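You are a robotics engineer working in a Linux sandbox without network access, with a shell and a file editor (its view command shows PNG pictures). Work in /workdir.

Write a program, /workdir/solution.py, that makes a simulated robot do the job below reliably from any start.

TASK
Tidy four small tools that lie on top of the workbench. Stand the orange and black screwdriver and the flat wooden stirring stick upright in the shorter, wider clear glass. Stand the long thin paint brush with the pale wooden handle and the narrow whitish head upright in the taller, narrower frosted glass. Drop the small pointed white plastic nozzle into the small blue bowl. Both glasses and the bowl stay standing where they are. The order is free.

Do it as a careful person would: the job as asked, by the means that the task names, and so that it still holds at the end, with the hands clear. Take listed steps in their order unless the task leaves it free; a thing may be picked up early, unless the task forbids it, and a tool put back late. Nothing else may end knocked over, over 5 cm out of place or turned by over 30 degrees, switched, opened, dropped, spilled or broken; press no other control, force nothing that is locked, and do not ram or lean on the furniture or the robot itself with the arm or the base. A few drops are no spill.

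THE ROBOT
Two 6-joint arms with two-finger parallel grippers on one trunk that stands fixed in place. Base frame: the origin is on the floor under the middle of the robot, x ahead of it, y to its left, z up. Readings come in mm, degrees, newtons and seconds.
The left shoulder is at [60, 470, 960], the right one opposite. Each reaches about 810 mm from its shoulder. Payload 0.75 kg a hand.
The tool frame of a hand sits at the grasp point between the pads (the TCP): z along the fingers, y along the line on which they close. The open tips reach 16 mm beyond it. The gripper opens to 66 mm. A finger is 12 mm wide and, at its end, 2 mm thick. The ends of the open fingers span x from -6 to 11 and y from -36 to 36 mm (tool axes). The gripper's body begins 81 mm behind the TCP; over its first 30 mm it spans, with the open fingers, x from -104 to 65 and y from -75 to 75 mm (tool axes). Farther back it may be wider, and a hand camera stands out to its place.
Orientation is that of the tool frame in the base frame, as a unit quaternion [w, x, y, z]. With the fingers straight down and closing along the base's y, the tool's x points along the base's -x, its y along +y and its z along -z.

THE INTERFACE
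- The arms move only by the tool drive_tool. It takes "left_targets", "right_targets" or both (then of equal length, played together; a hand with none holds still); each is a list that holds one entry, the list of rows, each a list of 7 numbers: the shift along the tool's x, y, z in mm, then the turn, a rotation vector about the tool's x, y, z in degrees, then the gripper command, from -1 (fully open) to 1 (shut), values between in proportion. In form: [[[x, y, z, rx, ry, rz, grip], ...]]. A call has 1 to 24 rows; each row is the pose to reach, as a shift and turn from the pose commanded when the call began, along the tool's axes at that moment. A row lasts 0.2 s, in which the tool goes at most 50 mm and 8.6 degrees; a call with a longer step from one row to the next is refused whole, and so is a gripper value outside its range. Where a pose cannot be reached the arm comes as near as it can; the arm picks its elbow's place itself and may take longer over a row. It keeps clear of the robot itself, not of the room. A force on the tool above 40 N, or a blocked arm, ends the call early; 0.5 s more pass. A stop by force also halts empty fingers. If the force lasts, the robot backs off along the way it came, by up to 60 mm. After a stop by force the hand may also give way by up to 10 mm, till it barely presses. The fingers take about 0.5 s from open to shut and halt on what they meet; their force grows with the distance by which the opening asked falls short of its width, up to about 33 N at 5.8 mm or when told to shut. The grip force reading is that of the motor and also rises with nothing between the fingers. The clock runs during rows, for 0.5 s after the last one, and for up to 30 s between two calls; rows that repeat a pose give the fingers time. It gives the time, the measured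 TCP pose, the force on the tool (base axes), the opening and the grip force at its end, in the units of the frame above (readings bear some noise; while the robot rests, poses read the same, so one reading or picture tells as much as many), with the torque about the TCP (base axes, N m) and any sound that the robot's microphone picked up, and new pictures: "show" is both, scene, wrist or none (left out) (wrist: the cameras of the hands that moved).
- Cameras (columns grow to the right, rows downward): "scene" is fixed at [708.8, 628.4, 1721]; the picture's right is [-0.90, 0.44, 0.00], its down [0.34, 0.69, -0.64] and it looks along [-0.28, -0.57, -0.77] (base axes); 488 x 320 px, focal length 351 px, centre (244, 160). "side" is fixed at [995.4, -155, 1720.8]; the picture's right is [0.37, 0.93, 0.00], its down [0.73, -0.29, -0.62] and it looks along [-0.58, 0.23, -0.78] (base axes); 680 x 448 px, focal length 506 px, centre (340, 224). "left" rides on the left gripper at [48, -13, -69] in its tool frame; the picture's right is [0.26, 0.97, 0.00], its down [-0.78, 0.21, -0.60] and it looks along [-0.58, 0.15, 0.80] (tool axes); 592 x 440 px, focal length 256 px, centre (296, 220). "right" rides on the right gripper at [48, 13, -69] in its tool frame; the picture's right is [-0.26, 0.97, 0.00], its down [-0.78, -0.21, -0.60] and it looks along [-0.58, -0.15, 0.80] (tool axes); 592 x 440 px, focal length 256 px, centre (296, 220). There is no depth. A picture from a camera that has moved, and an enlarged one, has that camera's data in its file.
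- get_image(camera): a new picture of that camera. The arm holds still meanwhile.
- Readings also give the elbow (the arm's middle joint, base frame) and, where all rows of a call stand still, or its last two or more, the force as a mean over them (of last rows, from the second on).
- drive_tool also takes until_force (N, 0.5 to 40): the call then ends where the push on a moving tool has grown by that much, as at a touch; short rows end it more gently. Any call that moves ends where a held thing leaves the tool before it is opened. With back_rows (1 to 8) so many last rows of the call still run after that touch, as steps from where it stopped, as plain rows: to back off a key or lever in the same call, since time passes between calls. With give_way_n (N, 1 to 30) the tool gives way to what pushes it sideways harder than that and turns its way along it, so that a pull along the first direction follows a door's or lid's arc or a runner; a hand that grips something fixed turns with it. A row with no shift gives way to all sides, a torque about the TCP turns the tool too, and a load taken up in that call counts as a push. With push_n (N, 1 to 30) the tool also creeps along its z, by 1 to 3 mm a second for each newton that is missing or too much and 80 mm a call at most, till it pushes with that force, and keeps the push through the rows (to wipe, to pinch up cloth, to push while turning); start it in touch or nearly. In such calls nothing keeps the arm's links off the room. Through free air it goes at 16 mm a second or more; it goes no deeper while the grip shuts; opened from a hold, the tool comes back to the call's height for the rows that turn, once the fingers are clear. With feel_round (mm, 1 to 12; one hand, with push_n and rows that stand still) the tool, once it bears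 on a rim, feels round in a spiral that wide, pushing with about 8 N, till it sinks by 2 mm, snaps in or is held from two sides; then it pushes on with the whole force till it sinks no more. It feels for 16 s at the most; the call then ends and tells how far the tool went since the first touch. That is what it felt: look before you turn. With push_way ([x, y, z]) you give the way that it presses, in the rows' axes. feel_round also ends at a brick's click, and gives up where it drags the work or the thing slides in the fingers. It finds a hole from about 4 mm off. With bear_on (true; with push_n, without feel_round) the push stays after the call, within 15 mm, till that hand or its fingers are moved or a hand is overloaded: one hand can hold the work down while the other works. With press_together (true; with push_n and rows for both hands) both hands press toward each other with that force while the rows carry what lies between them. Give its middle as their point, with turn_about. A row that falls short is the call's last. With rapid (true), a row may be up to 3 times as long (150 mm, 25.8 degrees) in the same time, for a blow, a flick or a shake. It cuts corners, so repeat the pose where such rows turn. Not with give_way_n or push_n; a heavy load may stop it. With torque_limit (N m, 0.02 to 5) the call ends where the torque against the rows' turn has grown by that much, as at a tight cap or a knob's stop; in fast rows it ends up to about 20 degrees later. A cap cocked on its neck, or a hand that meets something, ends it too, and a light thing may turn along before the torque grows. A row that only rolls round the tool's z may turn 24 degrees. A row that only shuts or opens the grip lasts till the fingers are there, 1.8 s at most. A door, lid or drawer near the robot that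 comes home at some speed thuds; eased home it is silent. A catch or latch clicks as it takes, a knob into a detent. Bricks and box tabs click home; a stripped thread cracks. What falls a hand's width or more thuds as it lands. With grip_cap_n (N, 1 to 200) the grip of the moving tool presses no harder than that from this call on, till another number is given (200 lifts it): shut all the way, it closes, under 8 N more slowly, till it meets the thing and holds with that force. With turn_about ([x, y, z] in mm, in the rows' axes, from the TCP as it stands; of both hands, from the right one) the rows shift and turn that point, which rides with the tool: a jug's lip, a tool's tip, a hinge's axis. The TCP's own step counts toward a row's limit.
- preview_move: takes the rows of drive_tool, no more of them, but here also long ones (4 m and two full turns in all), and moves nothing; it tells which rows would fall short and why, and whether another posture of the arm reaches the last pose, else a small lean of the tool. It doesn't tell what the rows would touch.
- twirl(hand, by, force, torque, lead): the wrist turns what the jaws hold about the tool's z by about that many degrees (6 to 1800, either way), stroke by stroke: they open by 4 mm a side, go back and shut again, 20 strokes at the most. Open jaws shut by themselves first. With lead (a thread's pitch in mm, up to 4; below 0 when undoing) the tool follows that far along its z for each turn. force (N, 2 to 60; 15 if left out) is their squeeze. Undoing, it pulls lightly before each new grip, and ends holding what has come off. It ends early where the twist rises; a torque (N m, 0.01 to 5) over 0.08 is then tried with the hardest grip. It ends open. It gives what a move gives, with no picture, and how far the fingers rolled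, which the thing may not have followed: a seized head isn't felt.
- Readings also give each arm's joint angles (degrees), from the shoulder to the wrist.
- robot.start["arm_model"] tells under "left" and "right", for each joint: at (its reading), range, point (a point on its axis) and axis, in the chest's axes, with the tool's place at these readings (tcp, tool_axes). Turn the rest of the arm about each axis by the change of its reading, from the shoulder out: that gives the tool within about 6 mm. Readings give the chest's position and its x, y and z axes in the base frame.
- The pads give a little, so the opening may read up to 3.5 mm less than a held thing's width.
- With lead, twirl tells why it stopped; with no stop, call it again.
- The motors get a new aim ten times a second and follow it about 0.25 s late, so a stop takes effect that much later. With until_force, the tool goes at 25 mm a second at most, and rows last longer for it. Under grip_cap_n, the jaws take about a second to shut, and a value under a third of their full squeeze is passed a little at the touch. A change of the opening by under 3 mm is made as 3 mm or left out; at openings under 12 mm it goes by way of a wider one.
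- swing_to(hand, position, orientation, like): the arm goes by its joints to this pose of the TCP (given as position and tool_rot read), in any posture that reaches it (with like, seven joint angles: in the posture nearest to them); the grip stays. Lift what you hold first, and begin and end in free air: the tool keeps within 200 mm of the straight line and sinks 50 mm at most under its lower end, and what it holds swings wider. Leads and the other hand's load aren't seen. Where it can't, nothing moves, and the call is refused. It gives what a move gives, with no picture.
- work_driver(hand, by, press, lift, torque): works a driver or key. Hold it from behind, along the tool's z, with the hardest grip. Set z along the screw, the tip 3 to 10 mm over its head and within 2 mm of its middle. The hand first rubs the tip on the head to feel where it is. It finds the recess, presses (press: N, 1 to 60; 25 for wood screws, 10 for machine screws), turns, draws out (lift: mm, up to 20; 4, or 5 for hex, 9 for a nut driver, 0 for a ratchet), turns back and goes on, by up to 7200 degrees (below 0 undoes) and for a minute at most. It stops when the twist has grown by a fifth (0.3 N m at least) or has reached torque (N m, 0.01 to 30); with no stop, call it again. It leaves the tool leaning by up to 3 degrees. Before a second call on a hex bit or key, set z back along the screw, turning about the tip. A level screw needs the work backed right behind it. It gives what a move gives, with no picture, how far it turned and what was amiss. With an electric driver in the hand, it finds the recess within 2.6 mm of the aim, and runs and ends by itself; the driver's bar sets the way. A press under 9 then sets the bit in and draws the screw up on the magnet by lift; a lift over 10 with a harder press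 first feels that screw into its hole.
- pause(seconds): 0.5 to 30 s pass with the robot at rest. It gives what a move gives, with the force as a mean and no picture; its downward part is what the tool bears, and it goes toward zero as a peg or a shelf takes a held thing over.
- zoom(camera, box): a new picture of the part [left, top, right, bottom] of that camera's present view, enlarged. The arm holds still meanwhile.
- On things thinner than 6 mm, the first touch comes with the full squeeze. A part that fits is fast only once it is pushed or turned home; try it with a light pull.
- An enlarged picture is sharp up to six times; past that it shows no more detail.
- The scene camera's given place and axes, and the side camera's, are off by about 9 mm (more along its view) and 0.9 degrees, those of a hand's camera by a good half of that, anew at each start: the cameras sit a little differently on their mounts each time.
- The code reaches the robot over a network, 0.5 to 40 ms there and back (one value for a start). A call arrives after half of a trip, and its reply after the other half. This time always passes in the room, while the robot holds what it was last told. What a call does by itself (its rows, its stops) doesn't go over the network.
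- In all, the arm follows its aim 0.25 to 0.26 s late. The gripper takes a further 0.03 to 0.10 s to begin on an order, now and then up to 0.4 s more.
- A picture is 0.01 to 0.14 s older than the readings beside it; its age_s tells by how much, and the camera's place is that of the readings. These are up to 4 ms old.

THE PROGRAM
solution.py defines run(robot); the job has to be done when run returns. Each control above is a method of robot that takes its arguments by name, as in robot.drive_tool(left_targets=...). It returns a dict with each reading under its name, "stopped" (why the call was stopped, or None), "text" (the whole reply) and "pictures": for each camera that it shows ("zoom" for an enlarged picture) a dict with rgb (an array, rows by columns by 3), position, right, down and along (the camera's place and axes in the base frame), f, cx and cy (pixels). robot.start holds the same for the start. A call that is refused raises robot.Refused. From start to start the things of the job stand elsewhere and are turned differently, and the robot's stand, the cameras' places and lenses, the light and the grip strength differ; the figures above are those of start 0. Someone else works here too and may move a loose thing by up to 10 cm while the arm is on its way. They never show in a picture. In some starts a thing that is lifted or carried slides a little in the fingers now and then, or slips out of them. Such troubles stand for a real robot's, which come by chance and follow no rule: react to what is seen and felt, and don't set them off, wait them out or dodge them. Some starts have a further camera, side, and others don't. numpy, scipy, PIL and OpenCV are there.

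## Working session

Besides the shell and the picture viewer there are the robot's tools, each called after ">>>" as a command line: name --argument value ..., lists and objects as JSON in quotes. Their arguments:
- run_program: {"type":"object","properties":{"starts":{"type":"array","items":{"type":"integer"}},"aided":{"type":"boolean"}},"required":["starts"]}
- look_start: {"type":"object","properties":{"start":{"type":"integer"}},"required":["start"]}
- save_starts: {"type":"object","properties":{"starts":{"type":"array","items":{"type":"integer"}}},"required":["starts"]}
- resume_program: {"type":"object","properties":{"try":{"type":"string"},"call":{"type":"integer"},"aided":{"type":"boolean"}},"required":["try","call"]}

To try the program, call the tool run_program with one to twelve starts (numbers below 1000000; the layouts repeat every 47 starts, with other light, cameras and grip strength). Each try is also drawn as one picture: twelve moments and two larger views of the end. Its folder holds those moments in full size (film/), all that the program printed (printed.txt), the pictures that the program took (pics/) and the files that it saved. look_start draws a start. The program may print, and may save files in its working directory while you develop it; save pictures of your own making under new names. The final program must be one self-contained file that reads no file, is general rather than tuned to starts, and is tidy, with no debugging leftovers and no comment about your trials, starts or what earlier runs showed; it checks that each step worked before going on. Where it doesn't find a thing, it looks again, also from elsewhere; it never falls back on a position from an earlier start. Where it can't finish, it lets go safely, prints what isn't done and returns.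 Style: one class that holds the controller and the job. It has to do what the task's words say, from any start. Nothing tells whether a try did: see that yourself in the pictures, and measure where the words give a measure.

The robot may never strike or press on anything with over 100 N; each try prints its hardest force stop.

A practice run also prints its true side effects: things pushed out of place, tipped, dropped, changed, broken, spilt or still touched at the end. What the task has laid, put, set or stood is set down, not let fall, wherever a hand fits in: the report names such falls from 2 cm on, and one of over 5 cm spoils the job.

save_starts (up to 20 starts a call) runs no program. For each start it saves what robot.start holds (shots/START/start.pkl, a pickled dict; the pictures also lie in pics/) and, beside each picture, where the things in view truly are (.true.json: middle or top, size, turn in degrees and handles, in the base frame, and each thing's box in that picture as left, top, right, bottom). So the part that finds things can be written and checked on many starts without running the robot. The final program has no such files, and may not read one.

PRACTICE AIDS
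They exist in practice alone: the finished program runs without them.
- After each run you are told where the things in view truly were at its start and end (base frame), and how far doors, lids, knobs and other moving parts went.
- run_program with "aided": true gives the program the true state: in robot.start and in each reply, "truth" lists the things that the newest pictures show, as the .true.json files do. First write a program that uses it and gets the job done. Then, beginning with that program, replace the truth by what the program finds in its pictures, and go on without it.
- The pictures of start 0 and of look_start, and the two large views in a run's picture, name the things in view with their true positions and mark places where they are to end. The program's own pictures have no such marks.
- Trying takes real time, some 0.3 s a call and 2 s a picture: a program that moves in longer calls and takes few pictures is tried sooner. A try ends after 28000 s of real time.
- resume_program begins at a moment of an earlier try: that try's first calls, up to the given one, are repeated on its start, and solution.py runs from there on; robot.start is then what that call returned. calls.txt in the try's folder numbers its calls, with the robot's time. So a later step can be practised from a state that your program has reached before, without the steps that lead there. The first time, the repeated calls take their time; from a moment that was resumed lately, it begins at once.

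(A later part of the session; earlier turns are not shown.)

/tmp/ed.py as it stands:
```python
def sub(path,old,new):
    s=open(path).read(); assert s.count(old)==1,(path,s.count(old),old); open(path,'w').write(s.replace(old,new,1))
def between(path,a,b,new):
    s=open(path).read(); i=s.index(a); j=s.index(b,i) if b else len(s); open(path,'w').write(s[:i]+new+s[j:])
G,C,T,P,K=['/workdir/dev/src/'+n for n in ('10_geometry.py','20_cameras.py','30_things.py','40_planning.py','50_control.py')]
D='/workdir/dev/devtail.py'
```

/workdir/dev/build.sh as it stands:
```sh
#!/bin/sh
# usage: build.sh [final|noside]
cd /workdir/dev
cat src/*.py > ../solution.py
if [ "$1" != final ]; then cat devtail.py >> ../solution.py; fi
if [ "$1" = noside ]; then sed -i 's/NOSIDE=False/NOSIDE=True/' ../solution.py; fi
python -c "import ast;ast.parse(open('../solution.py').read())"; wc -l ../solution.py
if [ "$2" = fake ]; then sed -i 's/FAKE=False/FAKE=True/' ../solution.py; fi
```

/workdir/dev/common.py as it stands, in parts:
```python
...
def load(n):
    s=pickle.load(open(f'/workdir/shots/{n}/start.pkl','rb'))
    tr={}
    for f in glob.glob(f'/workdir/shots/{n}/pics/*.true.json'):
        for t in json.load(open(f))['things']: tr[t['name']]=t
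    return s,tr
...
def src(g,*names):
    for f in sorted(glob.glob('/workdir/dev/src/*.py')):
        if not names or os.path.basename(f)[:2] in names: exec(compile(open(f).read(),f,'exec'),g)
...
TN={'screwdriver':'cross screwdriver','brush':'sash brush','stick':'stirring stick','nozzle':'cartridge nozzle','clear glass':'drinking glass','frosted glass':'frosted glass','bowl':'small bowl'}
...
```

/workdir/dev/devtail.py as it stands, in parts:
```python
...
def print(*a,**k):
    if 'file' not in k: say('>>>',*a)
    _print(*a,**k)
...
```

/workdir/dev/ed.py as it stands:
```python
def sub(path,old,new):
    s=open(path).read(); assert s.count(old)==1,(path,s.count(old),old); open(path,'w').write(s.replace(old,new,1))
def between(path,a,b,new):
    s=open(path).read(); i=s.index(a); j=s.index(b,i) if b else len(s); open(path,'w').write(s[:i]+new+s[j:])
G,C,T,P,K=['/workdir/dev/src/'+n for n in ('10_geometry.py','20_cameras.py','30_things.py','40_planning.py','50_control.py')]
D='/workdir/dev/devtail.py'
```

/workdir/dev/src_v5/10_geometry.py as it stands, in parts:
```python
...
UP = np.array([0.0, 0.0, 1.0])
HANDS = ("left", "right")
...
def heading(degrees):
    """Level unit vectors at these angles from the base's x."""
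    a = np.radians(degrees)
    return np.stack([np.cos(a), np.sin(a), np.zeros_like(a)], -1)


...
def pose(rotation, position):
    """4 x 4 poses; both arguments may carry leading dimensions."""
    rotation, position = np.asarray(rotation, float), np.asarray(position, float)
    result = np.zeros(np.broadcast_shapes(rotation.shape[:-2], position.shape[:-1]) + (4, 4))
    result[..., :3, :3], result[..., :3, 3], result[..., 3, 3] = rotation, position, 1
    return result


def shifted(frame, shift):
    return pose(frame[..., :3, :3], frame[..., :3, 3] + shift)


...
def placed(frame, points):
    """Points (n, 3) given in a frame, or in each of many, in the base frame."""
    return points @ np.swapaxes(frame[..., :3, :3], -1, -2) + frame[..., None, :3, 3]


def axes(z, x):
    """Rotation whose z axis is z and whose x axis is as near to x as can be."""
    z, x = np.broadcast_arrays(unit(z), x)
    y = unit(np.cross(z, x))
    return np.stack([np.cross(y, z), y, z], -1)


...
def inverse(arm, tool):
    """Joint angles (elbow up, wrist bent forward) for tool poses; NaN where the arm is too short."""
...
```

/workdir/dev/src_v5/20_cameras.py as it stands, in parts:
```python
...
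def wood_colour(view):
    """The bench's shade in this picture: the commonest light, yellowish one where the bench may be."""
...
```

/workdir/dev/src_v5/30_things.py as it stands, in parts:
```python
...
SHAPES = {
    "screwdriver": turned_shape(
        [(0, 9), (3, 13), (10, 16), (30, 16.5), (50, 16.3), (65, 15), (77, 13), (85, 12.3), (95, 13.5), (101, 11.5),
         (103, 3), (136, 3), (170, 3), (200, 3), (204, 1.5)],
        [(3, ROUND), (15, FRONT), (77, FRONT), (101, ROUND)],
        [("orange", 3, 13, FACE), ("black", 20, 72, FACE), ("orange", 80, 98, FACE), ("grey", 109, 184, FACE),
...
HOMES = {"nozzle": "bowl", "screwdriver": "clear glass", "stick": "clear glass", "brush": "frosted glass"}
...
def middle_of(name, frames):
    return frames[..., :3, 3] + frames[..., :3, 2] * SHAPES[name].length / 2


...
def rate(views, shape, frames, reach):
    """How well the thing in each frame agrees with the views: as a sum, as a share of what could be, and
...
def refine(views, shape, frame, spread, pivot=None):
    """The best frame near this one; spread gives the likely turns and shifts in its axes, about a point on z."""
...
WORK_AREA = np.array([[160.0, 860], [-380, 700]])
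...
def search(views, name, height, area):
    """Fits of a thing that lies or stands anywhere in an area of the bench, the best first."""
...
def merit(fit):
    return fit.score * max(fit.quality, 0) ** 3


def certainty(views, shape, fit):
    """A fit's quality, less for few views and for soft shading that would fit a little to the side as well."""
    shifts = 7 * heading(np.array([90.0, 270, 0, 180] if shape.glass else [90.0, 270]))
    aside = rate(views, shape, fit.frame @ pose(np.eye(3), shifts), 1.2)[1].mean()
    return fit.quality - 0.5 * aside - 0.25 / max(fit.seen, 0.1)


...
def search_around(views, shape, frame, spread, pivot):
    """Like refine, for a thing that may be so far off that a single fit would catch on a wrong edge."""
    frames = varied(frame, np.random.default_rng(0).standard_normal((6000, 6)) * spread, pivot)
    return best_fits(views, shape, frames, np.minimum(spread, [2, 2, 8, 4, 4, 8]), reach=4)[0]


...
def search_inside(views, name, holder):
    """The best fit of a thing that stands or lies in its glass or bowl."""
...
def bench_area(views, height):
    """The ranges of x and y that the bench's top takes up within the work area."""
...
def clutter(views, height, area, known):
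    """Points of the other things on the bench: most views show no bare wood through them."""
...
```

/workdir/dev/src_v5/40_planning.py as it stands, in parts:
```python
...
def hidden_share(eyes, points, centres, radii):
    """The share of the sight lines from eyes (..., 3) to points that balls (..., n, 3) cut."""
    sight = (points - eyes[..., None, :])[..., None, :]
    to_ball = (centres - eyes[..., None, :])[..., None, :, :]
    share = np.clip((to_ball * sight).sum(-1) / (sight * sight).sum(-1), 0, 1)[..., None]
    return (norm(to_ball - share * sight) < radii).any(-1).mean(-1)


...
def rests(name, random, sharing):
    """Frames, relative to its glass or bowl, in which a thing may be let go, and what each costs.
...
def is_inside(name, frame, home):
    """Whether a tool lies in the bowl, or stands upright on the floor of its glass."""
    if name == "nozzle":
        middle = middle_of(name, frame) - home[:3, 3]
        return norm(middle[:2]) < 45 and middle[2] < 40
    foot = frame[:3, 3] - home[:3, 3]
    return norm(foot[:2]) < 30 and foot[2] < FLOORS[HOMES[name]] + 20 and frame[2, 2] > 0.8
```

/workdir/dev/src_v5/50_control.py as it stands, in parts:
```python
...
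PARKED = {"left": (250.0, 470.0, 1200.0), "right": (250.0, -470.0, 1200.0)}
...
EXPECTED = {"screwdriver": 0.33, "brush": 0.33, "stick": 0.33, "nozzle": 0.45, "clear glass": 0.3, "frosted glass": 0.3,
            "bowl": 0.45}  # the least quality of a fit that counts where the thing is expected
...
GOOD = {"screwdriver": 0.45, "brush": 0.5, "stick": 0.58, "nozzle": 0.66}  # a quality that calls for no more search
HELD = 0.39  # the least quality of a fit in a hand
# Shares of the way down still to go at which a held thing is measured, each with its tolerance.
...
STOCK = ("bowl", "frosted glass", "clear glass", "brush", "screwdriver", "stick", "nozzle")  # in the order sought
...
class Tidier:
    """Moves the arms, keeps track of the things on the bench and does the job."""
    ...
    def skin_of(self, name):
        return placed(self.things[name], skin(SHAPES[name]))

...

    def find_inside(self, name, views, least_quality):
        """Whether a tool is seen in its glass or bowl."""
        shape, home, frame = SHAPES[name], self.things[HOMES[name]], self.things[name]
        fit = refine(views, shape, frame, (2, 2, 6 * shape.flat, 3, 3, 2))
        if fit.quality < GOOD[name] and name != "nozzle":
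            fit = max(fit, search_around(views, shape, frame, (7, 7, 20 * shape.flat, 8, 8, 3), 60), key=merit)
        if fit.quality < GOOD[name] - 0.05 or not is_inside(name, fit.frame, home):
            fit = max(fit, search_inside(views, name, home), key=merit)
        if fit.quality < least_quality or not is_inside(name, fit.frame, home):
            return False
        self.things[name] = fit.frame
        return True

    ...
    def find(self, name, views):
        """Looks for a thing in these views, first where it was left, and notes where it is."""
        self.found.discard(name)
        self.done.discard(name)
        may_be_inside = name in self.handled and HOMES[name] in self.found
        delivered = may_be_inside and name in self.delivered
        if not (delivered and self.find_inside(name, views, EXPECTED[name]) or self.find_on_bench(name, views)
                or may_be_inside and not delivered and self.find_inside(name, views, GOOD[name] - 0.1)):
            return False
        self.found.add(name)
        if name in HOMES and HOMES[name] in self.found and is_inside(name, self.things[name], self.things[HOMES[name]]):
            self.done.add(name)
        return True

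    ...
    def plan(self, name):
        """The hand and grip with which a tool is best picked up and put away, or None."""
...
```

```bash
cd /workdir/dev; python - <<'E'
from ed import *
sub(K,'''    def find_inside(self, name, views, least_quality):
        """Whether a tool is seen in its glass or bowl."""
        shape, home, frame = SHAPES[name], self.things[HOMES[name]], self.things[name]
''','''    def unblocked(self, name, views):
        """Those of the views in which no tool that has been put away stands right before this one."""
        axis = placed(self.things[name], np.outer(np.linspace(0, SHAPES[name].length, 12), UP))
        for other in self.delivered - {name}:
            views = [view for view in views if hidden_share(view.frame[:3, 3], axis, self.skin_of(other), 5) < 0.75]
        return views

    def find_inside(self, name, views, least_quality):
        """Whether a tool is seen in its glass or bowl."""
        shape, home, frame = SHAPES[name], self.things[HOMES[name]], self.things[name]
        views = self.unblocked(name, views)
''')
E
cat > t_in.py <<'E'
import sys,glob
from common import *
src(globals())
for f in sys.argv[1:]:
    K=pickle.load(open(f,'rb')); T=Tidier.__new__(Tidier); T.things=dict(K['things']); n=K['name']
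    T.delivered={o for o in ('screwdriver','stick','brush') if o in T.things and T.things[o][2,2]>.8}
    r=T.find_inside(n,K['views'],EXPECTED[n]); print(f[-26:],n,r,middle_of(n,T.things[n])-K['truth'][TN[n]]['centre'],len(T.unblocked(n,K['views'])),len(K['views']))
print('empty views:',T.find_inside(n,[],EXPECTED[n]))
E
OMP_NUM_THREADS=1 python t_in.py ../runs/019_start948/k0{32,33,35,51}_find.pkl ../runs/019_start942/k035_find.pkl ../runs/019_start951/k045_find.pkl ../runs/019_start952/k*_find.pkl; cd ..; sed -n 205,232p runs/019_start942/dev.log | grep -v "settle\|travel\|align" | cut -c1-210
python - <<'E'
import cv2,glob,numpy as np
fs=glob.glob('runs/019_start942/v035_*')+[sorted(glob.glob(f'runs/019_start{s}/v*find_brush*'))[-1] for s in (949,952)]
ims=[cv2.imread(f)[:,:1080] for f in fs]; w=max(i.shape[1] for i in ims)
cv2.imwrite('/tmp/a.png',cv2.resize(np.vstack([np.pad(i,((0,0),(0,w-i.shape[1]),(0,0))) for i in ims]),None,fx=.85,fy=.85,interpolation=cv2.INTER_AREA))
E
```

```text
019_start948/k032_find.pkl screwdriver True [4.8 5.3 1.3] 2 3
019_start948/k033_find.pkl stick False [1.8 8.1 8.3] 3 3
019_start948/k035_find.pkl screwdriver True [4.4 4.2 1.6] 3 5
019_start948/k051_find.pkl brush True [-2.6  1.6 -0.2] 3 3
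019_start942/k035_find.pkl stick False [10.1 -3.6  5. ] 3 3
019_start951/k045_find.pkl brush True [0.4 0.6 2.1] 3 3
019_start952/k007_find.pkl nozzle True [-2.5  5.6  9.3] 3 3
019_start952/k017_find.pkl brush True [-1.9  2.  -3.5] 3 3
019_start952/k029_find.pkl screwdriver True [3.  4.1 1.6] 3 3
019_start952/k043_find.pkl stick True [-4.7  2.2 10.2] 3 3
empty views: False
[244 t291 c66]   has_moved clear glass False  q0.65/s1.5 [ 0.1 -0.  -0. ] 2
[244 t291 c66]   load True 33 eci q 0.53 d [ 1. -2. -2.] [-1.  0. -1.] foot [-16.   7.  28.] err [-2.  0.  3.] w22.8
[246 t295 c66]   grip left 48 -> 48.0 0.0 tcp [ 581.5   25.  1090.5]
[250 t305 c67]   grip left 66.0 -> 66.0 0.1 tcp [ 243.3  489.2 1200.7]
[264 t317 c68] find bowl True   q0.81/s1.8 err [-2.  0.  0.] tilt 0 true [683.0, -134.0, 902.0] tilt 0 z [880.0, 924.0]
[264 t317 c68] find frosted glass True   q0.55/s2.0 err [-4. -3.  0.] tilt 0 true [604.0, 305.0, 938.0] tilt 0 z [880.0, 995.0]
[264 t317 c68] find clear glass True   q0.69/s1.5 err [-3. -0.  1.] tilt 0 true [622.0, 6.0, 929.0] tilt 0 z [880.0, 978.0]
[264 t317 c68] find brush True   q0.72/s2.1 err [-4. -2.  1.] tilt 75 true [460.0, 359.0, 922.0] tilt 75 z [871.0, 973.0]
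[264 t317 c69] find screwdriver True done 34 q0.56/s1.8 err [-1. -3.  1.] tilt 0 true [624.0, 11.0, 993.0] tilt 93 z [891.0, 1096.0]
[264 t317 c75] find stick False  35 q0.27/s2.1 q0.18/s2.2 q0.45/s2.2 q0.44/s2.1 q0.34/s2.0 q0.47/s1.6   true [589.0, 21.0, 1031.0] tilt 99 z [892.0, 1169.0]
[264 t317 c75] find nozzle True done 36 q0.84/s3.8 err [-2.  3.  2.] tilt 92 true [673.0, -135.0, 893.0] tilt 60 z [881.0, 904.0]
[264 t317 c75] >>> looking again for stick
[268 t330 c80] find stick True done 37 q0.39/s3.2 q0.34/s3.2 q0.52/s3.1 q0.35/s3.2 q0.44/s3.3 q0.29/s2.9 err [-2.  0. -1.] tilt 9 true [589.0, 21.0, 1031.0] tilt 99 z [892.0, 1169.0]
```

View /tmp/a.png

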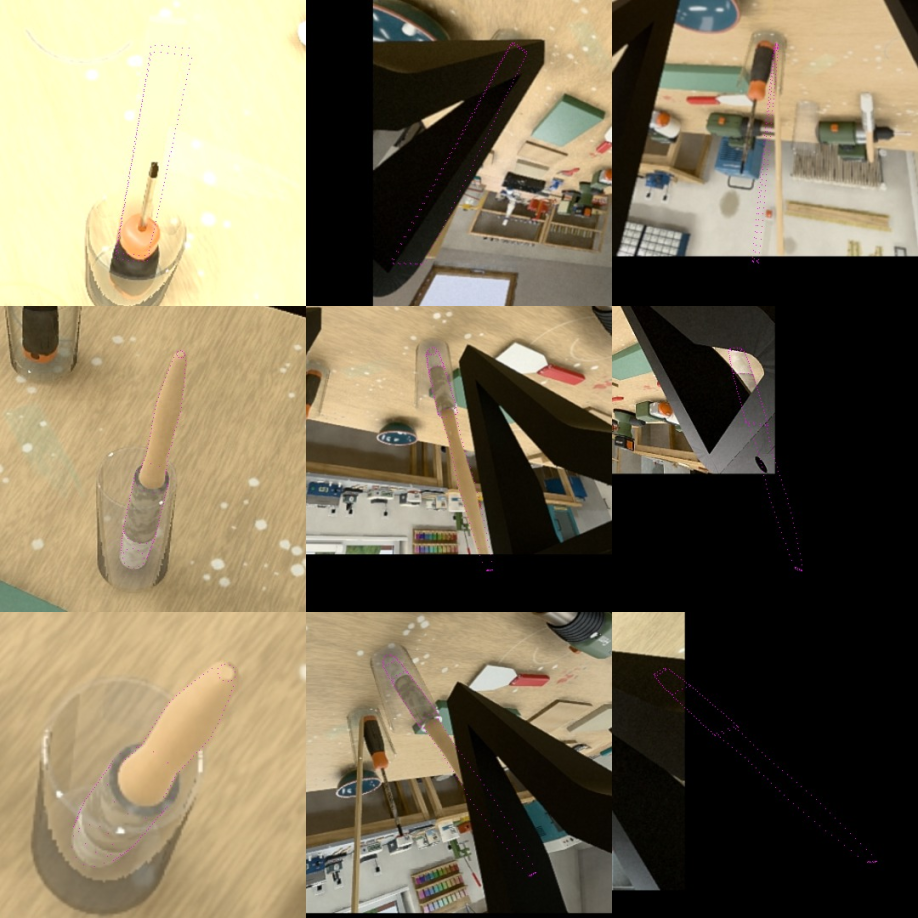

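```bash
cd /workdir/dev; cat > /tmp/t.py <<'E'
import sys; sys.path.insert(0,'/workdir/dev')
from common import *
src(globals())
for f in ['../runs/019_start948/k033_find.pkl','../runs/019_start942/k035_find.pkl']:
    K=pickle.load(open(f,'rb')); n='stick'; V=K['views']; sh=SHAPES[n]; F=K['things'][n]; H=K['things']['clear glass']
    print(f,'rgb max',[round(float(np.percentile(v.rgb,99))) for v in V],'foot',F[:3,3]-H[:3,3])
    for tag,fit in (('refine',refine(V,sh,F,(2,2,6,3,3,2))),('around',search_around(V,sh,F,(7,7,20,8,8,3),60)),('inside',search_inside(V,n,H))):
        print(' ',tag,'q%.2f s%.1f'%(fit.quality,fit.score),'foot',fit.frame[:3,3]-H[:3,3],is_inside(n,fit.frame,H),'err',middle_of(n,fit.frame)-K['truth'][TN[n]]['centre'],[round(rate([v],sh,fit.frame[None],1.2)[1][0],2) for v in V])
E
OMP_NUM_THREADS=1 python /tmp/t.py
```

```text
../runs/019_start948/k033_find.pkl rgb max [215, 237, 239] foot [-18.2 -21.9  19.7]
  refine q0.57 s26.1 foot [-18.5 -22.1  19.8] True err [1.7 8.1 8.5] [np.float64(0.62), np.float64(0.01), np.float64(0.44)]
  around q0.57 s25.8 foot [-19.3 -23.4  20.7] False err [2.3 9.2 9.4] [np.float64(0.59), np.float64(-0.01), np.float64(0.47)]
  inside q0.53 s23.5 foot [-14.9 -13.5  13.9] True err [0.6 4.6 2.1] [np.float64(0.61), np.float64(0.02), np.float64(0.37)]
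../runs/019_start942/k035_find.pkl rgb max [288, 232, 224] foot [-12.9   8.   15.7]
  refine q0.25 s11.8 foot [-14.2   7.8  15.8] True err [ 7.8 -5.8  5.1] [np.float64(0.27), np.float64(0.0), np.float64(0.19)]
  around q0.43 s26.4 foot [-7.4 38.  13.2] False err [ 2.7 11.5  0.9] [np.float64(0.06), np.float64(0.72), np.float64(0.49)]
  inside q0.45 s22.0 foot [-12.6   7.1  11. ] True err [-2.3  0.  -1.2] [np.float64(0.27), np.float64(0.2), np.float64(0.54)]
```

```bash
cd /workdir/dev; python - <<'E'
from ed import *
sub(K,'''        views = self.unblocked(name, views)
        fit = refine''','''        views = self.unblocked(name, views)

        def worth(fit):  # a place outside must fit clearly better
            return merit(fit) * (1 + is_inside(name, fit.frame, home))

        fit = refine''')
sub(K,"8, 8, 3), 60), key=merit)","8, 8, 3), 60), key=worth)")
sub(K,"search_inside(views, name, home), key=merit)","search_inside(views, name, home), key=worth)")
E
OMP_NUM_THREADS=1 python t_in.py ../runs/019_start948/k0{32,33}_find.pkl ../runs/019_start942/k035_find.pkl
cat > t_neg.py <<'E'
"""negative control: a tool still on the bench must not be found in its home"""
import sys,glob
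from common import *
src(globals()); out={}
files=sorted(glob.glob('/workdir/runs/01[79]_start*/k*_find.pkl'))[int(sys.argv[1])::2]
for f in files:
    K=pickle.load(open(f,'rb')); th=K['things']
    if K['name'] not in('screwdriver','nozzle') or len(th)<7 or len(K['views'])>4: continue
    for n in ('screwdriver','stick','brush'):
        t=K['truth'].get(TN[n])
        if t is None or t['centre'][2]>960 or (n!='screwdriver' and K['name']=='nozzle'): continue
        T=Tidier.__new__(Tidier); T.things=dict(th); T.delivered={o for o in ('screwdriver','stick','brush') if th[o][2,2]>.8}|{n}
        H=shifted(np.eye(4),th[HOMES[n]][:3,3]); fr,c=rests(n,np.random.default_rng(0),{o:np.linalg.inv(H)@th[o] for o in T.delivered-{n} if HOMES[o]==HOMES[n]}); T.things[n]=H@fr[0]
        ok=T.find_inside(n,K['views'],-1); out.setdefault(n,[]).append(round(float(rate(T.unblocked(n,K['views']),SHAPES[n],T.things[n][None],1.2)[1][0]),2) if ok else -1)
for n,v in out.items(): print(n,sorted(v)[::-1])
E
export OMP_NUM_THREADS=1; python t_neg.py 0 > /tmp/n0 & python t_neg.py 1 > /tmp/n1; wait; cat /tmp/n0 /tmp/n1
```

```text
019_start948/k032_find.pkl screwdriver True [4.8 5.3 1.3] 2 3
019_start948/k033_find.pkl stick True [1.7 8.1 8.5] 3 3
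019_start942/k035_find.pkl stick True [-2.3  0.  -1.2] 3 3
empty views: False
screwdriver [-0.16, -0.16, -0.17, -0.18, -0.19]
stick [0.41, 0.39, 0.39, 0.38, 0.36, 0.34, 0.34, 0.32, 0.3, 0.3, 0.3, 0.29, 0.28, 0.26, 0.22]
brush [0.21, 0.14, 0.12, 0.12, 0.1, 0.1, 0.09, 0.08, 0.07, 0.07, 0.06, 0.03]
stick [0.42, 0.39, 0.39, 0.35, 0.3, 0.27, 0.24, -1]
brush [0.18, 0.12, 0.09, 0.04]
screwdriver [-0.13, -0.13, -0.15, -0.15, -0.16, -0.17, -0.17, -0.17, -0.18, -0.19, -0.2, -0.23, -0.24, -0.24, -0.24, -0.24, -0.24, -0.25]
```

```bash
cd /workdir/dev; cat > t_neg2.py <<'E'
import sys,glob
from common import *
src(globals()); n='stick'; sh=SHAPES[n]; res=[]
for f in sorted(glob.glob('/workdir/runs/01[6789]_start*/k*_find.pkl'))[int(sys.argv[1])::2]:
    K=pickle.load(open(f,'rb')); th=K['things']; t=K['truth'].get(TN[n])
    if len(th)<7 or t is None or th['screwdriver'][2,2]<.8: continue
    pos=t['centre'][2]>960
    if not pos and K['name']!='screwdriver': continue
    if pos and (th[n][2,2]<.8 or len(K['views'])>7): continue
    T=Tidier.__new__(Tidier); T.things=dict(th); T.delivered={o for o in ('screwdriver','stick','brush') if th[o][2,2]>.8}|{n}
    if not pos:
        H=shifted(np.eye(4),th[HOMES[n]][:3,3]); fr,c=rests(n,np.random.default_rng(0),{'screwdriver':np.linalg.inv(H)@th['screwdriver']}); T.things[n]=H@fr[0]
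    if not T.find_inside(n,K['views'],-1): res.append((pos,-1,-1,len(K['views']),f)); continue
    V=T.unblocked(n,K['views']); s,q,seen=rate(V,sh,T.things[n][None],1.2)
    res.append((pos,q[0],certainty(V,sh,Record(frame=T.things[n],quality=q[0],seen=seen[0])),len(K['views']),f))
pickle.dump(res,open(f'/tmp/neg{sys.argv[1]}.pkl','wb'))
E
export OMP_NUM_THREADS=1; python t_neg2.py 0 & python t_neg2.py 1; wait; python - <<'E'
import pickle
r=pickle.load(open('/tmp/neg0.pkl','rb'))+pickle.load(open('/tmp/neg1.pkl','rb'))
for i,t in ((1,'quality'),(2,'certainty')):
    P=sorted(x[i] for x in r if x[0]); N=sorted((x[i] for x in r if not x[0]),reverse=True)
    print(t,'true (%d) lowest'%len(P),' '.join('%.2f'%v for v in P[:14]),'| false (%d) highest'%len(N),' '.join('%.2f'%v for v in N[:14]))
E
```

```text
quality true (59) lowest 0.41 0.42 0.42 0.45 0.45 0.47 0.48 0.49 0.50 0.52 0.52 0.52 0.52 0.53 | false (33) highest 0.42 0.39 0.39 0.39 0.38 0.37 0.36 0.35 0.34 0.34 0.33 0.32 0.32 0.30
certainty true (59) lowest 0.15 0.16 0.16 0.18 0.21 0.21 0.22 0.24 0.24 0.24 0.25 0.26 0.27 0.27 | false (33) highest 0.19 0.19 0.18 0.16 0.14 0.13 0.12 0.11 0.11 0.10 0.10 0.10 0.10 0.09
```

```bash
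cd /workdir/dev; cat > t_neg3.py <<'E'
import sys,glob
from common import *
src(globals()); n='nozzle'; out=[]
for f in sorted(glob.glob('/workdir/runs/01[789]_start*/k000_survey.pkl'))[int(sys.argv[1])::2]:
    K=pickle.load(open(f,'rb')); V=K['views']; B=search(V,'bowl',K['height'],WORK_AREA)[0].frame
    fixed=[v for v in V if v.name not in HANDS]; hands=[v for v in V if v.name=='right']
    for W in (V,fixed+hands[1:2]):
        T=Tidier.__new__(Tidier); T.delivered={n}; fr,c=rests(n,np.random.default_rng(0),{}); T.things={'bowl':B,n:shifted(np.eye(4),B[:3,3])@fr[np.argmin(c)]}
        out.append(round(float(rate(W,SHAPES[n],T.things[n][None],1.2)[1][0]),2) if T.find_inside(n,W,-1) and 0 else (T.find_inside(n,W,-1),round(float(rate(W,SHAPES[n],T.things[n][None],1.2)[1][0]),2))[1])
print(sorted(out)[::-1])
E
export OMP_NUM_THREADS=1; python t_neg3.py 0 & python t_neg3.py 1; wait; cd ..; for r in 016 017 018 019; do python dev/sum.py $r; done | grep -o "| in.*| F" | grep -o "no[0-9]*" | sort | head -8 | tr '\n' ' '
```

```text
[0.52, 0.47, 0.44, 0.42, 0.41, 0.4, 0.39, 0.38, 0.36, 0.36, 0.35, 0.34, 0.34, 0.33, 0.3, 0.3, 0.3, 0.29, 0.28, 0.28, 0.26, 0.26]
[0.47, 0.47, 0.42, 0.41, 0.4, 0.39, 0.39, 0.37, 0.36, 0.33, 0.33, 0.33, 0.32, 0.3, 0.3, 0.29, 0.29, 0.28, 0.27, 0.25, 0.25, 0.24]
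no51 no51 no52 no54 no56 no56 no56 no59 
```

```bash
cd /workdir/dev; python - <<'E'
from ed import *
sub(K,'''HELD = 0.39  #''','''INSIDE = {"screwdriver": 0.3, "brush": 0.29, "stick": 0.44, "nozzle": 0.49}  # the least one in the glass or bowl
HELD = 0.39  #''')
sub(K,"delivered and self.find_inside(name, views, EXPECTED[name]) or","delivered and self.find_inside(name, views, INSIDE[name]) or")
sub(K,"self.find_inside(name, views, GOOD[name] - 0.1)","self.find_inside(name, views, INSIDE[name] + 0.07)")
E
awk 'length>120{print FILENAME": "FNR": "length}' src/*.py; sed -n 5,16p src/50_control.py; sh build.sh noside
```

```text
PARKED = {"left": (250.0, 470.0, 1200.0), "right": (250.0, -470.0, 1200.0)}
SURVEY = {"left": [(480, 330), (560, 230), (520, 60)], "right": [(480, -200), (580, -100), (520, 60)]}
EXPECTED = {"screwdriver": 0.33, "brush": 0.33, "stick": 0.33, "nozzle": 0.45, "clear glass": 0.3, "frosted glass": 0.3,
            "bowl": 0.45}  # the least quality of a fit that counts where the thing is expected
CERTAIN = {"screwdriver": 0.24, "brush": 0.27, "stick": 0.31, "nozzle": 0.54, "clear glass": 0.17,
           "frosted glass": 0.17, "bowl": 0.25}  # the least certainty of one elsewhere on the bench
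GOOD = {"screwdriver": 0.45, "brush": 0.5, "stick": 0.58, "nozzle": 0.66}  # a quality that calls for no more search
INSIDE = {"screwdriver": 0.3, "brush": 0.29, "stick": 0.44, "nozzle": 0.49}  # the least one in the glass or bowl
HELD = 0.39  # the least quality of a fit in a hand
# Shares of the way down still to go at which a held thing is measured, each with its tolerance.
GLASS_STATIONS, BOWL_STATIONS = ((1, 6), (0.79, 2.5), (0.5, 4), (0.12, 3)), ((1, 6), (0.3, 6))
ROUNDS = 20  # of taking stock and putting one tool away
1790 ../solution.py
```

>>> run_program --starts '[948,942,956,960,966]' --aided true

```text
start 948: the program ran to its end; ended at 369 s after 362 calls; force stops 0; side effects: none; picture: runs/020_start948/film.png
truly, at the start (base frame, mm): sash brush middle [460.0, 310.0, 922.0], turned -178.0 degrees; frosted glass middle [672.0, 280.0, 938.0], turned -17.0 degrees; cross screwdriver middle [446.0, 150.0, 895.0], turned 162.0 degrees; drinking glass middle [467.0, 22.0, 929.0], turned -117.0 degrees; stirring stick middle [520.0, -60.0, 882.0], turned 0.0 degrees; cartridge nozzle middle [394.0, -155.0, 887.0], turned -100.0 degrees; small bowl middle [638.0, -179.0, 902.0], turned 60.0 degrees; cordless driver bit middle [420.0, 362.0, 908.0], turned to -0.5 degrees (shut 0.0, open 360.0)
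truly, at the end (base frame, mm): sash brush middle [653.0, 281.0, 1027.0], turned 112.0 degrees; frosted glass middle [672.0, 280.0, 938.0], turned -17.0 degrees; cross screwdriver middle [468.0, 23.0, 993.0], turned 172.0 degrees; drinking glass middle [467.0, 22.0, 929.0], turned -117.0 degrees; stirring stick middle [438.0, 0.0, 1031.0], turned 37.0 degrees; cartridge nozzle middle [636.0, -176.0, 892.0], turned -145.0 degrees; small bowl middle [638.0, -179.0, 902.0], turned 60.0 degrees; cordless driver bit middle [420.0, 362.0, 908.0], turned to -0.5 degrees (shut 0.0, open 360.0); cordless driver trigger middle [497.0, 426.0, 909.0], slid to -0.0 (shut 0.0, open 8.0); battery pack A middle [507.0, 543.0, 911.0], turned -170.0 degrees; cordless driver middle [510.0, 434.0, 909.0], turned -170.0 degrees; battery pack A latch middle [548.0, 553.0, 911.0], turned to 0.0 degrees (shut 0.0, open 60.0); cordless driver direction switch middle [546.0, 348.0, 907.0], slid to 0.0 (shut 0.0, open 14.0)
truly, parts that move: cordless driver bit turns from 0 (shut) to 360 (open) degrees: -0.5 at the start, -0.5 to -0.5 on the way, -0.5 at the end; cordless driver trigger slides from 0 (shut) to 8 (open) mm: -0 at the start, -0 to -0 on the way, -0 at the end; battery pack A latch turns from 0 (shut) to 60 (open) degrees: 0 at the start, 0 to 0 on the way, 0 at the end; cordless driver direction switch slides from 0 (shut) to 14 (open) mm: 0 at the start, 0 to 0 on the way, 0 at the end; heat gun switch slides from 0 (shut) to 14 (open) mm: 0 at the start, 0 to 0 on the way, 0 at the end
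the nozzle is in the bowl
the screwdriver is in the clear glass
the stick is in the clear glass
the brush is in the frosted glass

start 942: the program ran to its end; ended at 401 s after 357 calls; force stops 0; side effects: none; picture: runs/020_start942/film.png
truly, at the start (base frame, mm): sash brush middle [459.0, 360.0, 922.0], turned -178.0 degrees; frosted glass middle [604.0, 305.0, 938.0], turned 47.0 degrees; cross screwdriver middle [516.0, 255.0, 895.0], turned 87.0 degrees; drinking glass middle [622.0, 6.0, 929.0], turned 109.0 degrees; stirring stick middle [408.0, 41.0, 882.0], turned 103.0 degrees; cartridge nozzle middle [458.0, -178.0, 887.0], turned -41.0 degrees; small bowl middle [683.0, -134.0, 902.0], turned 105.0 degrees; cordless driver bit middle [420.0, 412.0, 908.0], turned to -0.5 degrees (shut 0.0, open 360.0); cordless driver direction switch middle [546.0, 398.0, 907.0], slid to 0.0 (shut 0.0, open 14.0); cordless driver trigger middle [497.0, 476.0, 909.0], slid to -0.0 (shut 0.0, open 8.0); cordless driver middle [509.0, 485.0, 909.0], turned -170.0 degrees
truly, at the end (base frame, mm): sash brush middle [586.0, 313.0, 1027.0], turned 113.0 degrees; frosted glass middle [604.0, 305.0, 938.0], turned 47.0 degrees; cross screwdriver middle [626.0, 13.0, 993.0], turned 114.0 degrees; drinking glass middle [622.0, 6.0, 929.0], turned 109.0 degrees; stirring stick middle [589.0, 12.0, 1031.0], turned 168.0 degrees; cartridge nozzle middle [675.0, -134.0, 891.0], turned 176.0 degrees; small bowl middle [683.0, -134.0, 902.0], turned 105.0 degrees; cordless driver bit middle [420.0, 412.0, 908.0], turned to -0.5 degrees (shut 0.0, open 360.0); cordless driver trigger middle [497.0, 476.0, 909.0], slid to -0.0 (shut 0.0,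 open 8.0); cordless driver middle [509.0, 485.0, 909.0], turned -170.0 degrees; battery pack A middle [507.0, 593.0, 911.0], turned -170.0 degrees; cordless driver direction switch middle [546.0, 398.0, 907.0], slid to 0.0 (shut 0.0, open 14.0); battery pack A latch middle [547.0, 603.0, 911.0], turned to 0.0 degrees (shut 0.0, open 60.0)
truly, parts that move: cordless driver bit turns from 0 (shut) to 360 (open) degrees: -0.5 at the start, -0.5 to -0.5 on the way, -0.5 at the end; cordless driver direction switch slides from 0 (shut) to 14 (open) mm: 0 at the start, 0 to 0 on the way, 0 at the end; cordless driver trigger slides from 0 (shut) to 8 (open) mm: -0 at the start, -0 to -0 on the way, -0 at the end; battery pack A latch turns from 0 (shut) to 60 (open) degrees: 0 at the start, 0 to 0 on the way, 0 at the end; heat gun switch slides from 0 (shut) to 14 (open) mm: 0 at the start, 0 to 0 on the way, 0 at the end
the nozzle is in the bowl
the screwdriver is in the clear glass
the stick is in the clear glass
the brush is in the frosted glass

start 956: the program ran to its end; ended at 324 s after 275 calls; force stops 0; side effects: none; picture: runs/020_start956/film.png
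truly, at the start (base frame, mm): sash brush middle [409.0, 360.0, 922.0], turned -178.0 degrees; frosted glass middle [629.0, 310.0, 938.0], turned -63.0 degrees; cross screwdriver middle [515.0, 158.0, 895.0], turned 170.0 degrees; drinking glass middle [466.0, 64.0, 929.0], turned -176.0 degrees; stirring stick middle [470.0, -10.0, 882.0], turned 0.0 degrees; cartridge nozzle middle [372.0, -54.0, 887.0], turned 20.0 degrees; small bowl middle [558.0, -126.0, 902.0], turned 111.0 degrees; cordless driver bit middle [370.0, 412.0, 908.0], turned to -0.5 degrees (shut 0.0, open 360.0); cordless driver direction switch middle [496.0, 398.0, 907.0], slid to 0.0 (shut 0.0, open 14.0); cordless driver trigger middle [447.0, 476.0, 909.0], slid to -0.0 (shut 0.0, open 8.0); cordless driver middle [459.0, 485.0, 909.0], turned -170.0 degrees
truly, at the end (base frame, mm): sash brush middle [610.0, 316.0, 1027.0], turned 118.0 degrees; frosted glass middle [629.0, 310.0, 938.0], turned -63.0 degrees; cross screwdriver middle [471.0, 69.0, 993.0], turned 122.0 degrees; drinking glass middle [466.0, 64.0, 929.0], turned -176.0 degrees; stirring stick middle [517.0, -56.0, 882.0], turned 0.0 degrees; cartridge nozzle middle [567.0, -136.0, 889.0], turned -107.0 degrees; small bowl middle [558.0, -126.0, 902.0], turned 111.0 degrees; cordless driver bit middle [370.0, 412.0, 908.0], turned to -0.5 degrees (shut 0.0, open 360.0); cordless driver trigger middle [447.0, 476.0, 909.0], slid to -0.0 (shut 0.0, open 8.0); cordless driver middle [459.0, 485.0, 909.0], turned -170.0 degrees; battery pack A middle [457.0, 593.0, 911.0], turned -170.0 degrees; cordless driver direction switch middle [496.0, 398.0, 907.0], slid to 0.0 (shut 0.0, open 14.0); battery pack A latch middle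 [497.0, 603.0, 911.0], turned to 0.0 degrees (shut 0.0, open 60.0)
truly, parts that move: cordless driver bit turns from 0 (shut) to 360 (open) degrees: -0.5 at the start, -0.5 to -0.5 on the way, -0.5 at the end; cordless driver direction switch slides from 0 (shut) to 14 (open) mm: 0 at the start, 0 to 0 on the way, 0 at the end; cordless driver trigger slides from 0 (shut) to 8 (open) mm: -0 at the start, -0 to -0 on the way, -0 at the end; battery pack A latch turns from 0 (shut) to 60 (open) degrees: 0 at the start, 0 to 0 on the way, 0 at the end; heat gun switch slides from 0 (shut) to 14 (open) mm: 0 at the start, 0 to 0 on the way, 0 at the end
the stick has been moved
the nozzle is in the bowl
the screwdriver is in the clear glass
not done: the stick
the brush is in the frosted glass

start 960: the program ran to its end; ended at 352 s after 311 calls; force stops 0; side effects: none; picture: runs/020_start960/film.png
truly, at the start (base frame, mm): sash brush middle [411.0, 356.0, 928.0], turned -176.0 degrees; frosted glass middle [623.0, 310.0, 938.0], turned 172.0 degrees; cross screwdriver middle [435.0, 241.0, 895.0], turned -3.0 degrees; drinking glass middle [486.0, 79.0, 929.0], turned 173.0 degrees; stirring stick middle [462.0, -15.0, 882.0], turned -178.0 degrees; cartridge nozzle middle [337.0, -122.0, 887.0], turned -21.0 degrees; small bowl middle [661.0, -128.0, 902.0], turned -102.0 degrees; cordless driver bit middle [370.0, 412.0, 908.0], turned to -0.5 degrees (shut 0.0, open 360.0); cordless driver direction switch middle [496.0, 398.0, 907.0], slid to 0.0 (shut 0.0, open 14.0); cordless driver trigger middle [447.0, 476.0, 909.0], slid to -0.0 (shut 0.0, open 8.0); cordless driver middle [459.0, 485.0, 909.0], turned -170.0 degrees
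truly, at the end (base frame, mm): sash brush middle [627.0, 328.0, 1028.0], turned 128.0 degrees; frosted glass middle [623.0, 310.0, 938.0], turned 172.0 degrees; cross screwdriver middle [487.0, 81.0, 993.0], turned 164.0 degrees; drinking glass middle [486.0, 79.0, 929.0], turned 174.0 degrees; stirring stick middle [457.0, 62.0, 1031.0], turned -150.0 degrees; cartridge nozzle middle [651.0, -125.0, 893.0], turned -158.0 degrees; small bowl middle [661.0, -128.0, 902.0], turned -102.0 degrees; cordless driver bit middle [370.0, 412.0, 908.0], turned to -0.5 degrees (shut 0.0, open 360.0); cordless driver trigger middle [447.0, 476.0, 909.0], slid to -0.0 (shut 0.0, open 8.0); cordless driver middle [459.0, 485.0, 909.0], turned -170.0 degrees; battery pack A middle [457.0, 593.0, 911.0], turned -170.0 degrees; cordless driver direction switch middle [496.0, 398.0, 907.0], slid to 0.0 (shut 0.0, open 14.0); battery pack A latch middle [497.0, 603.0, 911.0], turned to 0.0 degrees (shut 0.0, open 60.0)
truly, parts that move: cordless driver bit turns from 0 (shut) to 360 (open) degrees: -0.5 at the start, -0.5 to -0.5 on the way, -0.5 at the end; cordless driver direction switch slides from 0 (shut) to 14 (open) mm: 0 at the start, 0 to 0 on the way, 0 at the end; cordless driver trigger slides from 0 (shut) to 8 (open) mm: -0 at the start, -0 to -0 on the way, -0 at the end; battery pack A latch turns from 0 (shut) to 60 (open) degrees: 0 at the start, 0 to 0 on the way, 0 at the end; heat gun switch slides from 0 (shut) to 14 (open) mm: 0 at the start, 0 to 0 on the way, 0 at the end
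the nozzle is in the bowl
the screwdriver is in the clear glass
the stick is in the clear glass
the brush is in the frosted glass

start 966: the program ran to its end; ended at 374 s after 318 calls; force stops 0; side effects: none; picture: runs/020_start966/film.png
truly, at the start (base frame, mm): sash brush middle [409.0, 360.0, 922.0], turned -178.0 degrees; frosted glass middle [607.0, 266.0, 938.0], turned -149.0 degrees; cross screwdriver middle [465.0, 253.0, 895.0], turned -80.0 degrees; drinking glass middle [401.0, 60.0, 929.0], turned -108.0 degrees; stirring stick middle [470.0, -10.0, 882.0], turned 0.0 degrees; cartridge nozzle middle [398.0, -129.0, 887.0], turned -132.0 degrees; small bowl middle [554.0, -138.0, 902.0], turned -49.0 degrees; cordless driver bit middle [370.0, 412.0, 908.0], turned to -0.5 degrees (shut 0.0, open 360.0); cordless driver direction switch middle [496.0, 398.0, 907.0], slid to 0.0 (shut 0.0, open 14.0); cordless driver trigger middle [447.0, 476.0, 909.0], slid to -0.0 (shut 0.0, open 8.0); cordless driver middle [459.0, 485.0, 909.0], turned -170.0 degrees
truly, at the end (base frame, mm): sash brush middle [593.0, 280.0, 1027.0], turned 111.0 degrees; frosted glass middle [607.0, 266.0, 938.0], turned -149.0 degrees; cross screwdriver middle [404.0, 60.0, 993.0], turned 173.0 degrees; drinking glass middle [401.0, 60.0, 929.0], turned -108.0 degrees; stirring stick middle [361.0, 68.0, 1028.0], turned -11.0 degrees; cartridge nozzle middle [565.0, -147.0, 888.0], turned -118.0 degrees; small bowl middle [554.0, -138.0, 902.0], turned -49.0 degrees; cordless driver bit middle [370.0, 412.0, 908.0], turned to -0.5 degrees (shut 0.0, open 360.0); cordless driver trigger middle [447.0, 476.0, 909.0], slid to -0.0 (shut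 0.0, open 8.0); cordless driver middle [459.0, 485.0, 909.0], turned -170.0 degrees; battery pack A middle [457.0, 593.0, 911.0], turned -170.0 degrees; cordless driver direction switch middle [496.0, 398.0, 907.0], slid to 0.0 (shut 0.0, open 14.0); battery pack A latch middle [497.0, 603.0, 911.0], turned to 0.0 degrees (shut 0.0, open 60.0)
truly, parts that move: cordless driver bit turns from 0 (shut) to 360 (open) degrees: -0.5 at the start, -0.5 to -0.5 on the way, -0.5 at the end; cordless driver direction switch slides from 0 (shut) to 14 (open) mm: 0 at the start, 0 to 0 on the way, 0 at the end; cordless driver trigger slides from 0 (shut) to 8 (open) mm: -0 at the start, -0 to -0 on the way, -0 at the end; battery pack A latch turns from 0 (shut) to 60 (open) degrees: 0 at the start, 0 to 0 on the way, 0 at the end; heat gun switch slides from 0 (shut) to 14 (open) mm: 0 at the start, 0 to 0 on the way, 0 at the end
the nozzle is in the bowl
the screwdriver is in the clear glass
the stick is in the clear glass
the brush is in the frosted glass
```

```bash
cd /workdir; grep -n "plan \|>>>\|find stick\|has_moved stick" runs/020_start956/dev.log | cut -c1-200; ls runs/020_start956/*.pkl | sed 's/.*\///' | grep -v load | tr '\n' ' '
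```

```text
17:[25 t20 c27] find stick True   q0.69/s3.4 q0.69/s3.4 q0.50/s3.4 q0.40/s3.3 err [3. 0. 0.] tilt 90 true [470.0, -10.0, 882.0] tilt 0 z [880.0, 885.0]
19:[25 t20 c29] plan nozzle ('right', np.float64(1.9), 'at', array([10.2,  0. , 11. ]), 'z', [-1.0, -0.0, -0.0], 'x', [0.0, 0.0, -1.0], False)
26:[29 t53 c30]   has_moved stick False 2 q0.76/s1.6 [-1.  -0.4 -0.1] 2
65:[77 t102 c36] find stick True   q0.80/s2.1 err [ 2. -0.  0.] tilt 90 true [470.0, -10.0, 882.0] tilt 0 z [880.0, 885.0]
69:[79 t110 c37] plan screwdriver ('left', np.float64(1.4), 'at', array([  8. ,   0. , 139.7]), 'z', [-0.77, -0.0, -0.64], 'x', [-0.6, 0.0, 0.8], False)
78:[82 t115 c37]   has_moved stick False 10 q0.75/s0.8 [-0.9 -2.   0. ] 1
131:[150 t174 c46] find stick True   q0.77/s2.0 err [2. 0. 0.] tilt 90 true [470.0, -10.0, 882.0] tilt 0 z [880.0, 885.0]
135:[152 t182 c47] plan stick ('left', np.float64(1.2), 'at', array([ 14.9,   0. , 203.6]), 'z', [-0.87, -0.0, -0.5], 'x', [-0.5, 0.0, 0.9], False)
141:[157 t188 c48]   has_moved stick False 20 q0.72/s1.5 [ 0.1 -0.4 -0.1] 2
145:[160 t191 c48]   has_moved stick True 21 q0.39/s1.4 [ 2.3 -9.6 -0. ] 2
146:[160 t191 c48] >>> the stick has been moved
158:[176 t206 c52] find stick True   q0.07/s2.0 q0.74/s2.2 q0.73/s2.2 q0.74/s2.2 q0.74/s2.2 err [3. 0. 0.] tilt 90 true [517.0, -56.0, 882.0] tilt 0 z [880.0, 885.0]
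162:[178 t216 c53] plan stick None
163:[178 t216 c55] plan brush ('left', np.float64(0.5), 'at', array([  0.,   0., 142.]), 'z', [-0.94, -0.0, -0.34], 'x', [-0.3, 0.0, 0.9], False)
217:[243 t279 c68] find stick True   q0.77/s2.2 err [3. 1. 0.] tilt 90 true [517.0, -56.0, 882.0] tilt 0 z [880.0, 885.0]
221:[245 t290 c69] plan stick None
231:[258 t297 c74] find stick True   q0.75/s2.1 err [4. 1. 0.] tilt 90 true [517.0, -56.0, 882.0] tilt 0 z [880.0, 885.0]
235:[260 t307 c75] plan stick None
245:[273 t314 c79] find stick True   q0.74/s2.3 err [2. 1. 0.] tilt 90 true [517.0, -56.0, 882.0] tilt 0 z [880.0, 885.0]
249:[275 t324 c80] plan stick None
250:[275 t324 c80] >>> the nozzle is in the bowl
251:[275 t324 c80] >>> the screwdriver is in the clear glass
252:[275 t324 c80] >>> not done: the stick
253:[275 t324 c80] >>> the brush is in the frosted glass
k000_survey.pkl k007_find.pkl k018_find.pkl k021_moved.pkl k031_find.pkl 
```

View /workdir/runs/020_start956/film.png

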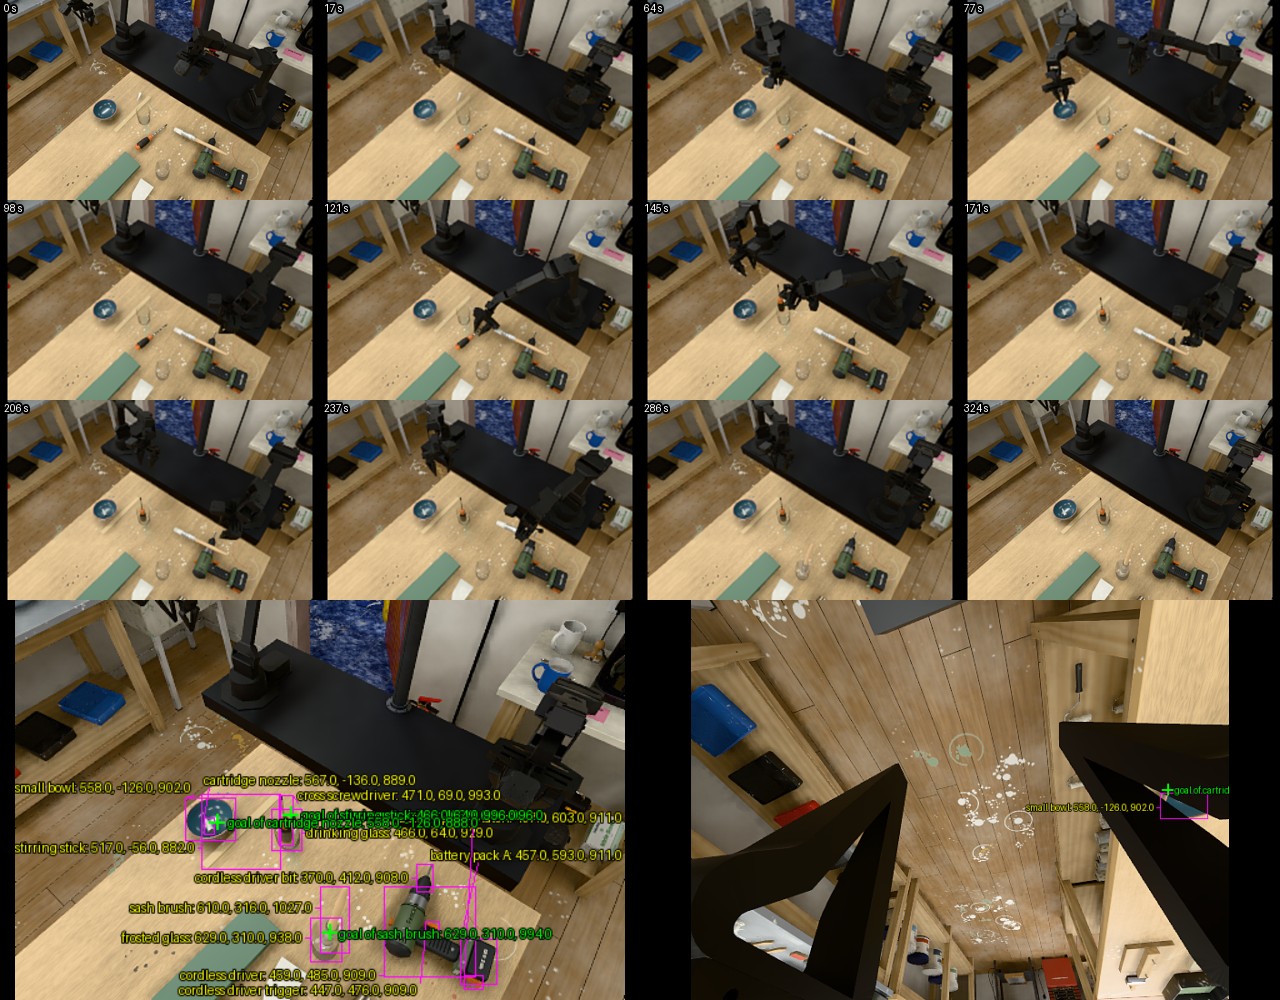

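```bash
cd /workdir/dev
mkdir -p states; cat > t_states.py <<'E'
import sys,glob
from common import *
src(globals()); seen=set(); fs=[]
for f in sorted(glob.glob('/workdir/runs/0[12]*_start*/k000_survey.pkl'),reverse=True):
    n=int(f.split('start')[1].split('/')[0])%47
    if n not in seen: seen.add(n); fs.append((n,f))
for n,f in fs[int(sys.argv[1])::2]:
    K=pickle.load(open(f,'rb')); V=K['views']; T=Tidier.__new__(Tidier)
    for v in V: v.wood=wood_colour(v)
    T.height=K['height']; T.area=bench_area(V,T.height); T.things={}; T.clutter=np.zeros((0,3)); T.found=set(); T.done=set(); T.handled=set(); T.delivered=set()
    if not all([T.find(k,V) for k in STOCK]): print(n,'missing',set(STOCK)-T.found); continue
    T.clutter=clutter(V,T.height,T.area,np.concatenate([T.skin_of(k) for k in T.things]))
    pickle.dump({k:getattr(T,k) for k in('height','area','things','clutter')},open(f'states/{n}.pkl','wb'))
E
export OMP_NUM_THREADS=1; python t_states.py 0 & python t_states.py 1; wait; ls states | wc -l
cat > /tmp/t.py <<'E'
import sys; sys.path.insert(0,'/workdir/dev')
from common import *
src(globals())
class R: start=load(15)[0]
T=Tidier(R); vars(T).update(pickle.load(open('states/16.pkl','rb'))); T.things=pickle.load(open('../runs/020_start956/k031_find.pkl','rb'))['things']; T.found=set(T.things); T.done={'nozzle','screwdriver','brush'}
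for h in HANDS: T.arms[h].aim=inverse(T.arms[h],pose(axes(-UP,-heading(0.0)),PARKED[h]))
old=awkwardness; stat={'grip':[], 'lift':[]}
def awkwardness(room,arm,tools,opening,load=None,wanted=8.0):
    c=old(room,arm,tools,opening,load,wanted)
    if wanted==8 and len(tools)==2: stat['lift'].append(c.mean())
    return c
print(T.plan('stick'),'grips that passed the hand checks:',len(stat['lift']),'of them liftable:',np.isfinite(stat['lift']).sum())
E
python /tmp/t.py
```

```text
1 missing {'screwdriver'}
35
None grips that passed the hand checks: 33 of them liftable: 0
```

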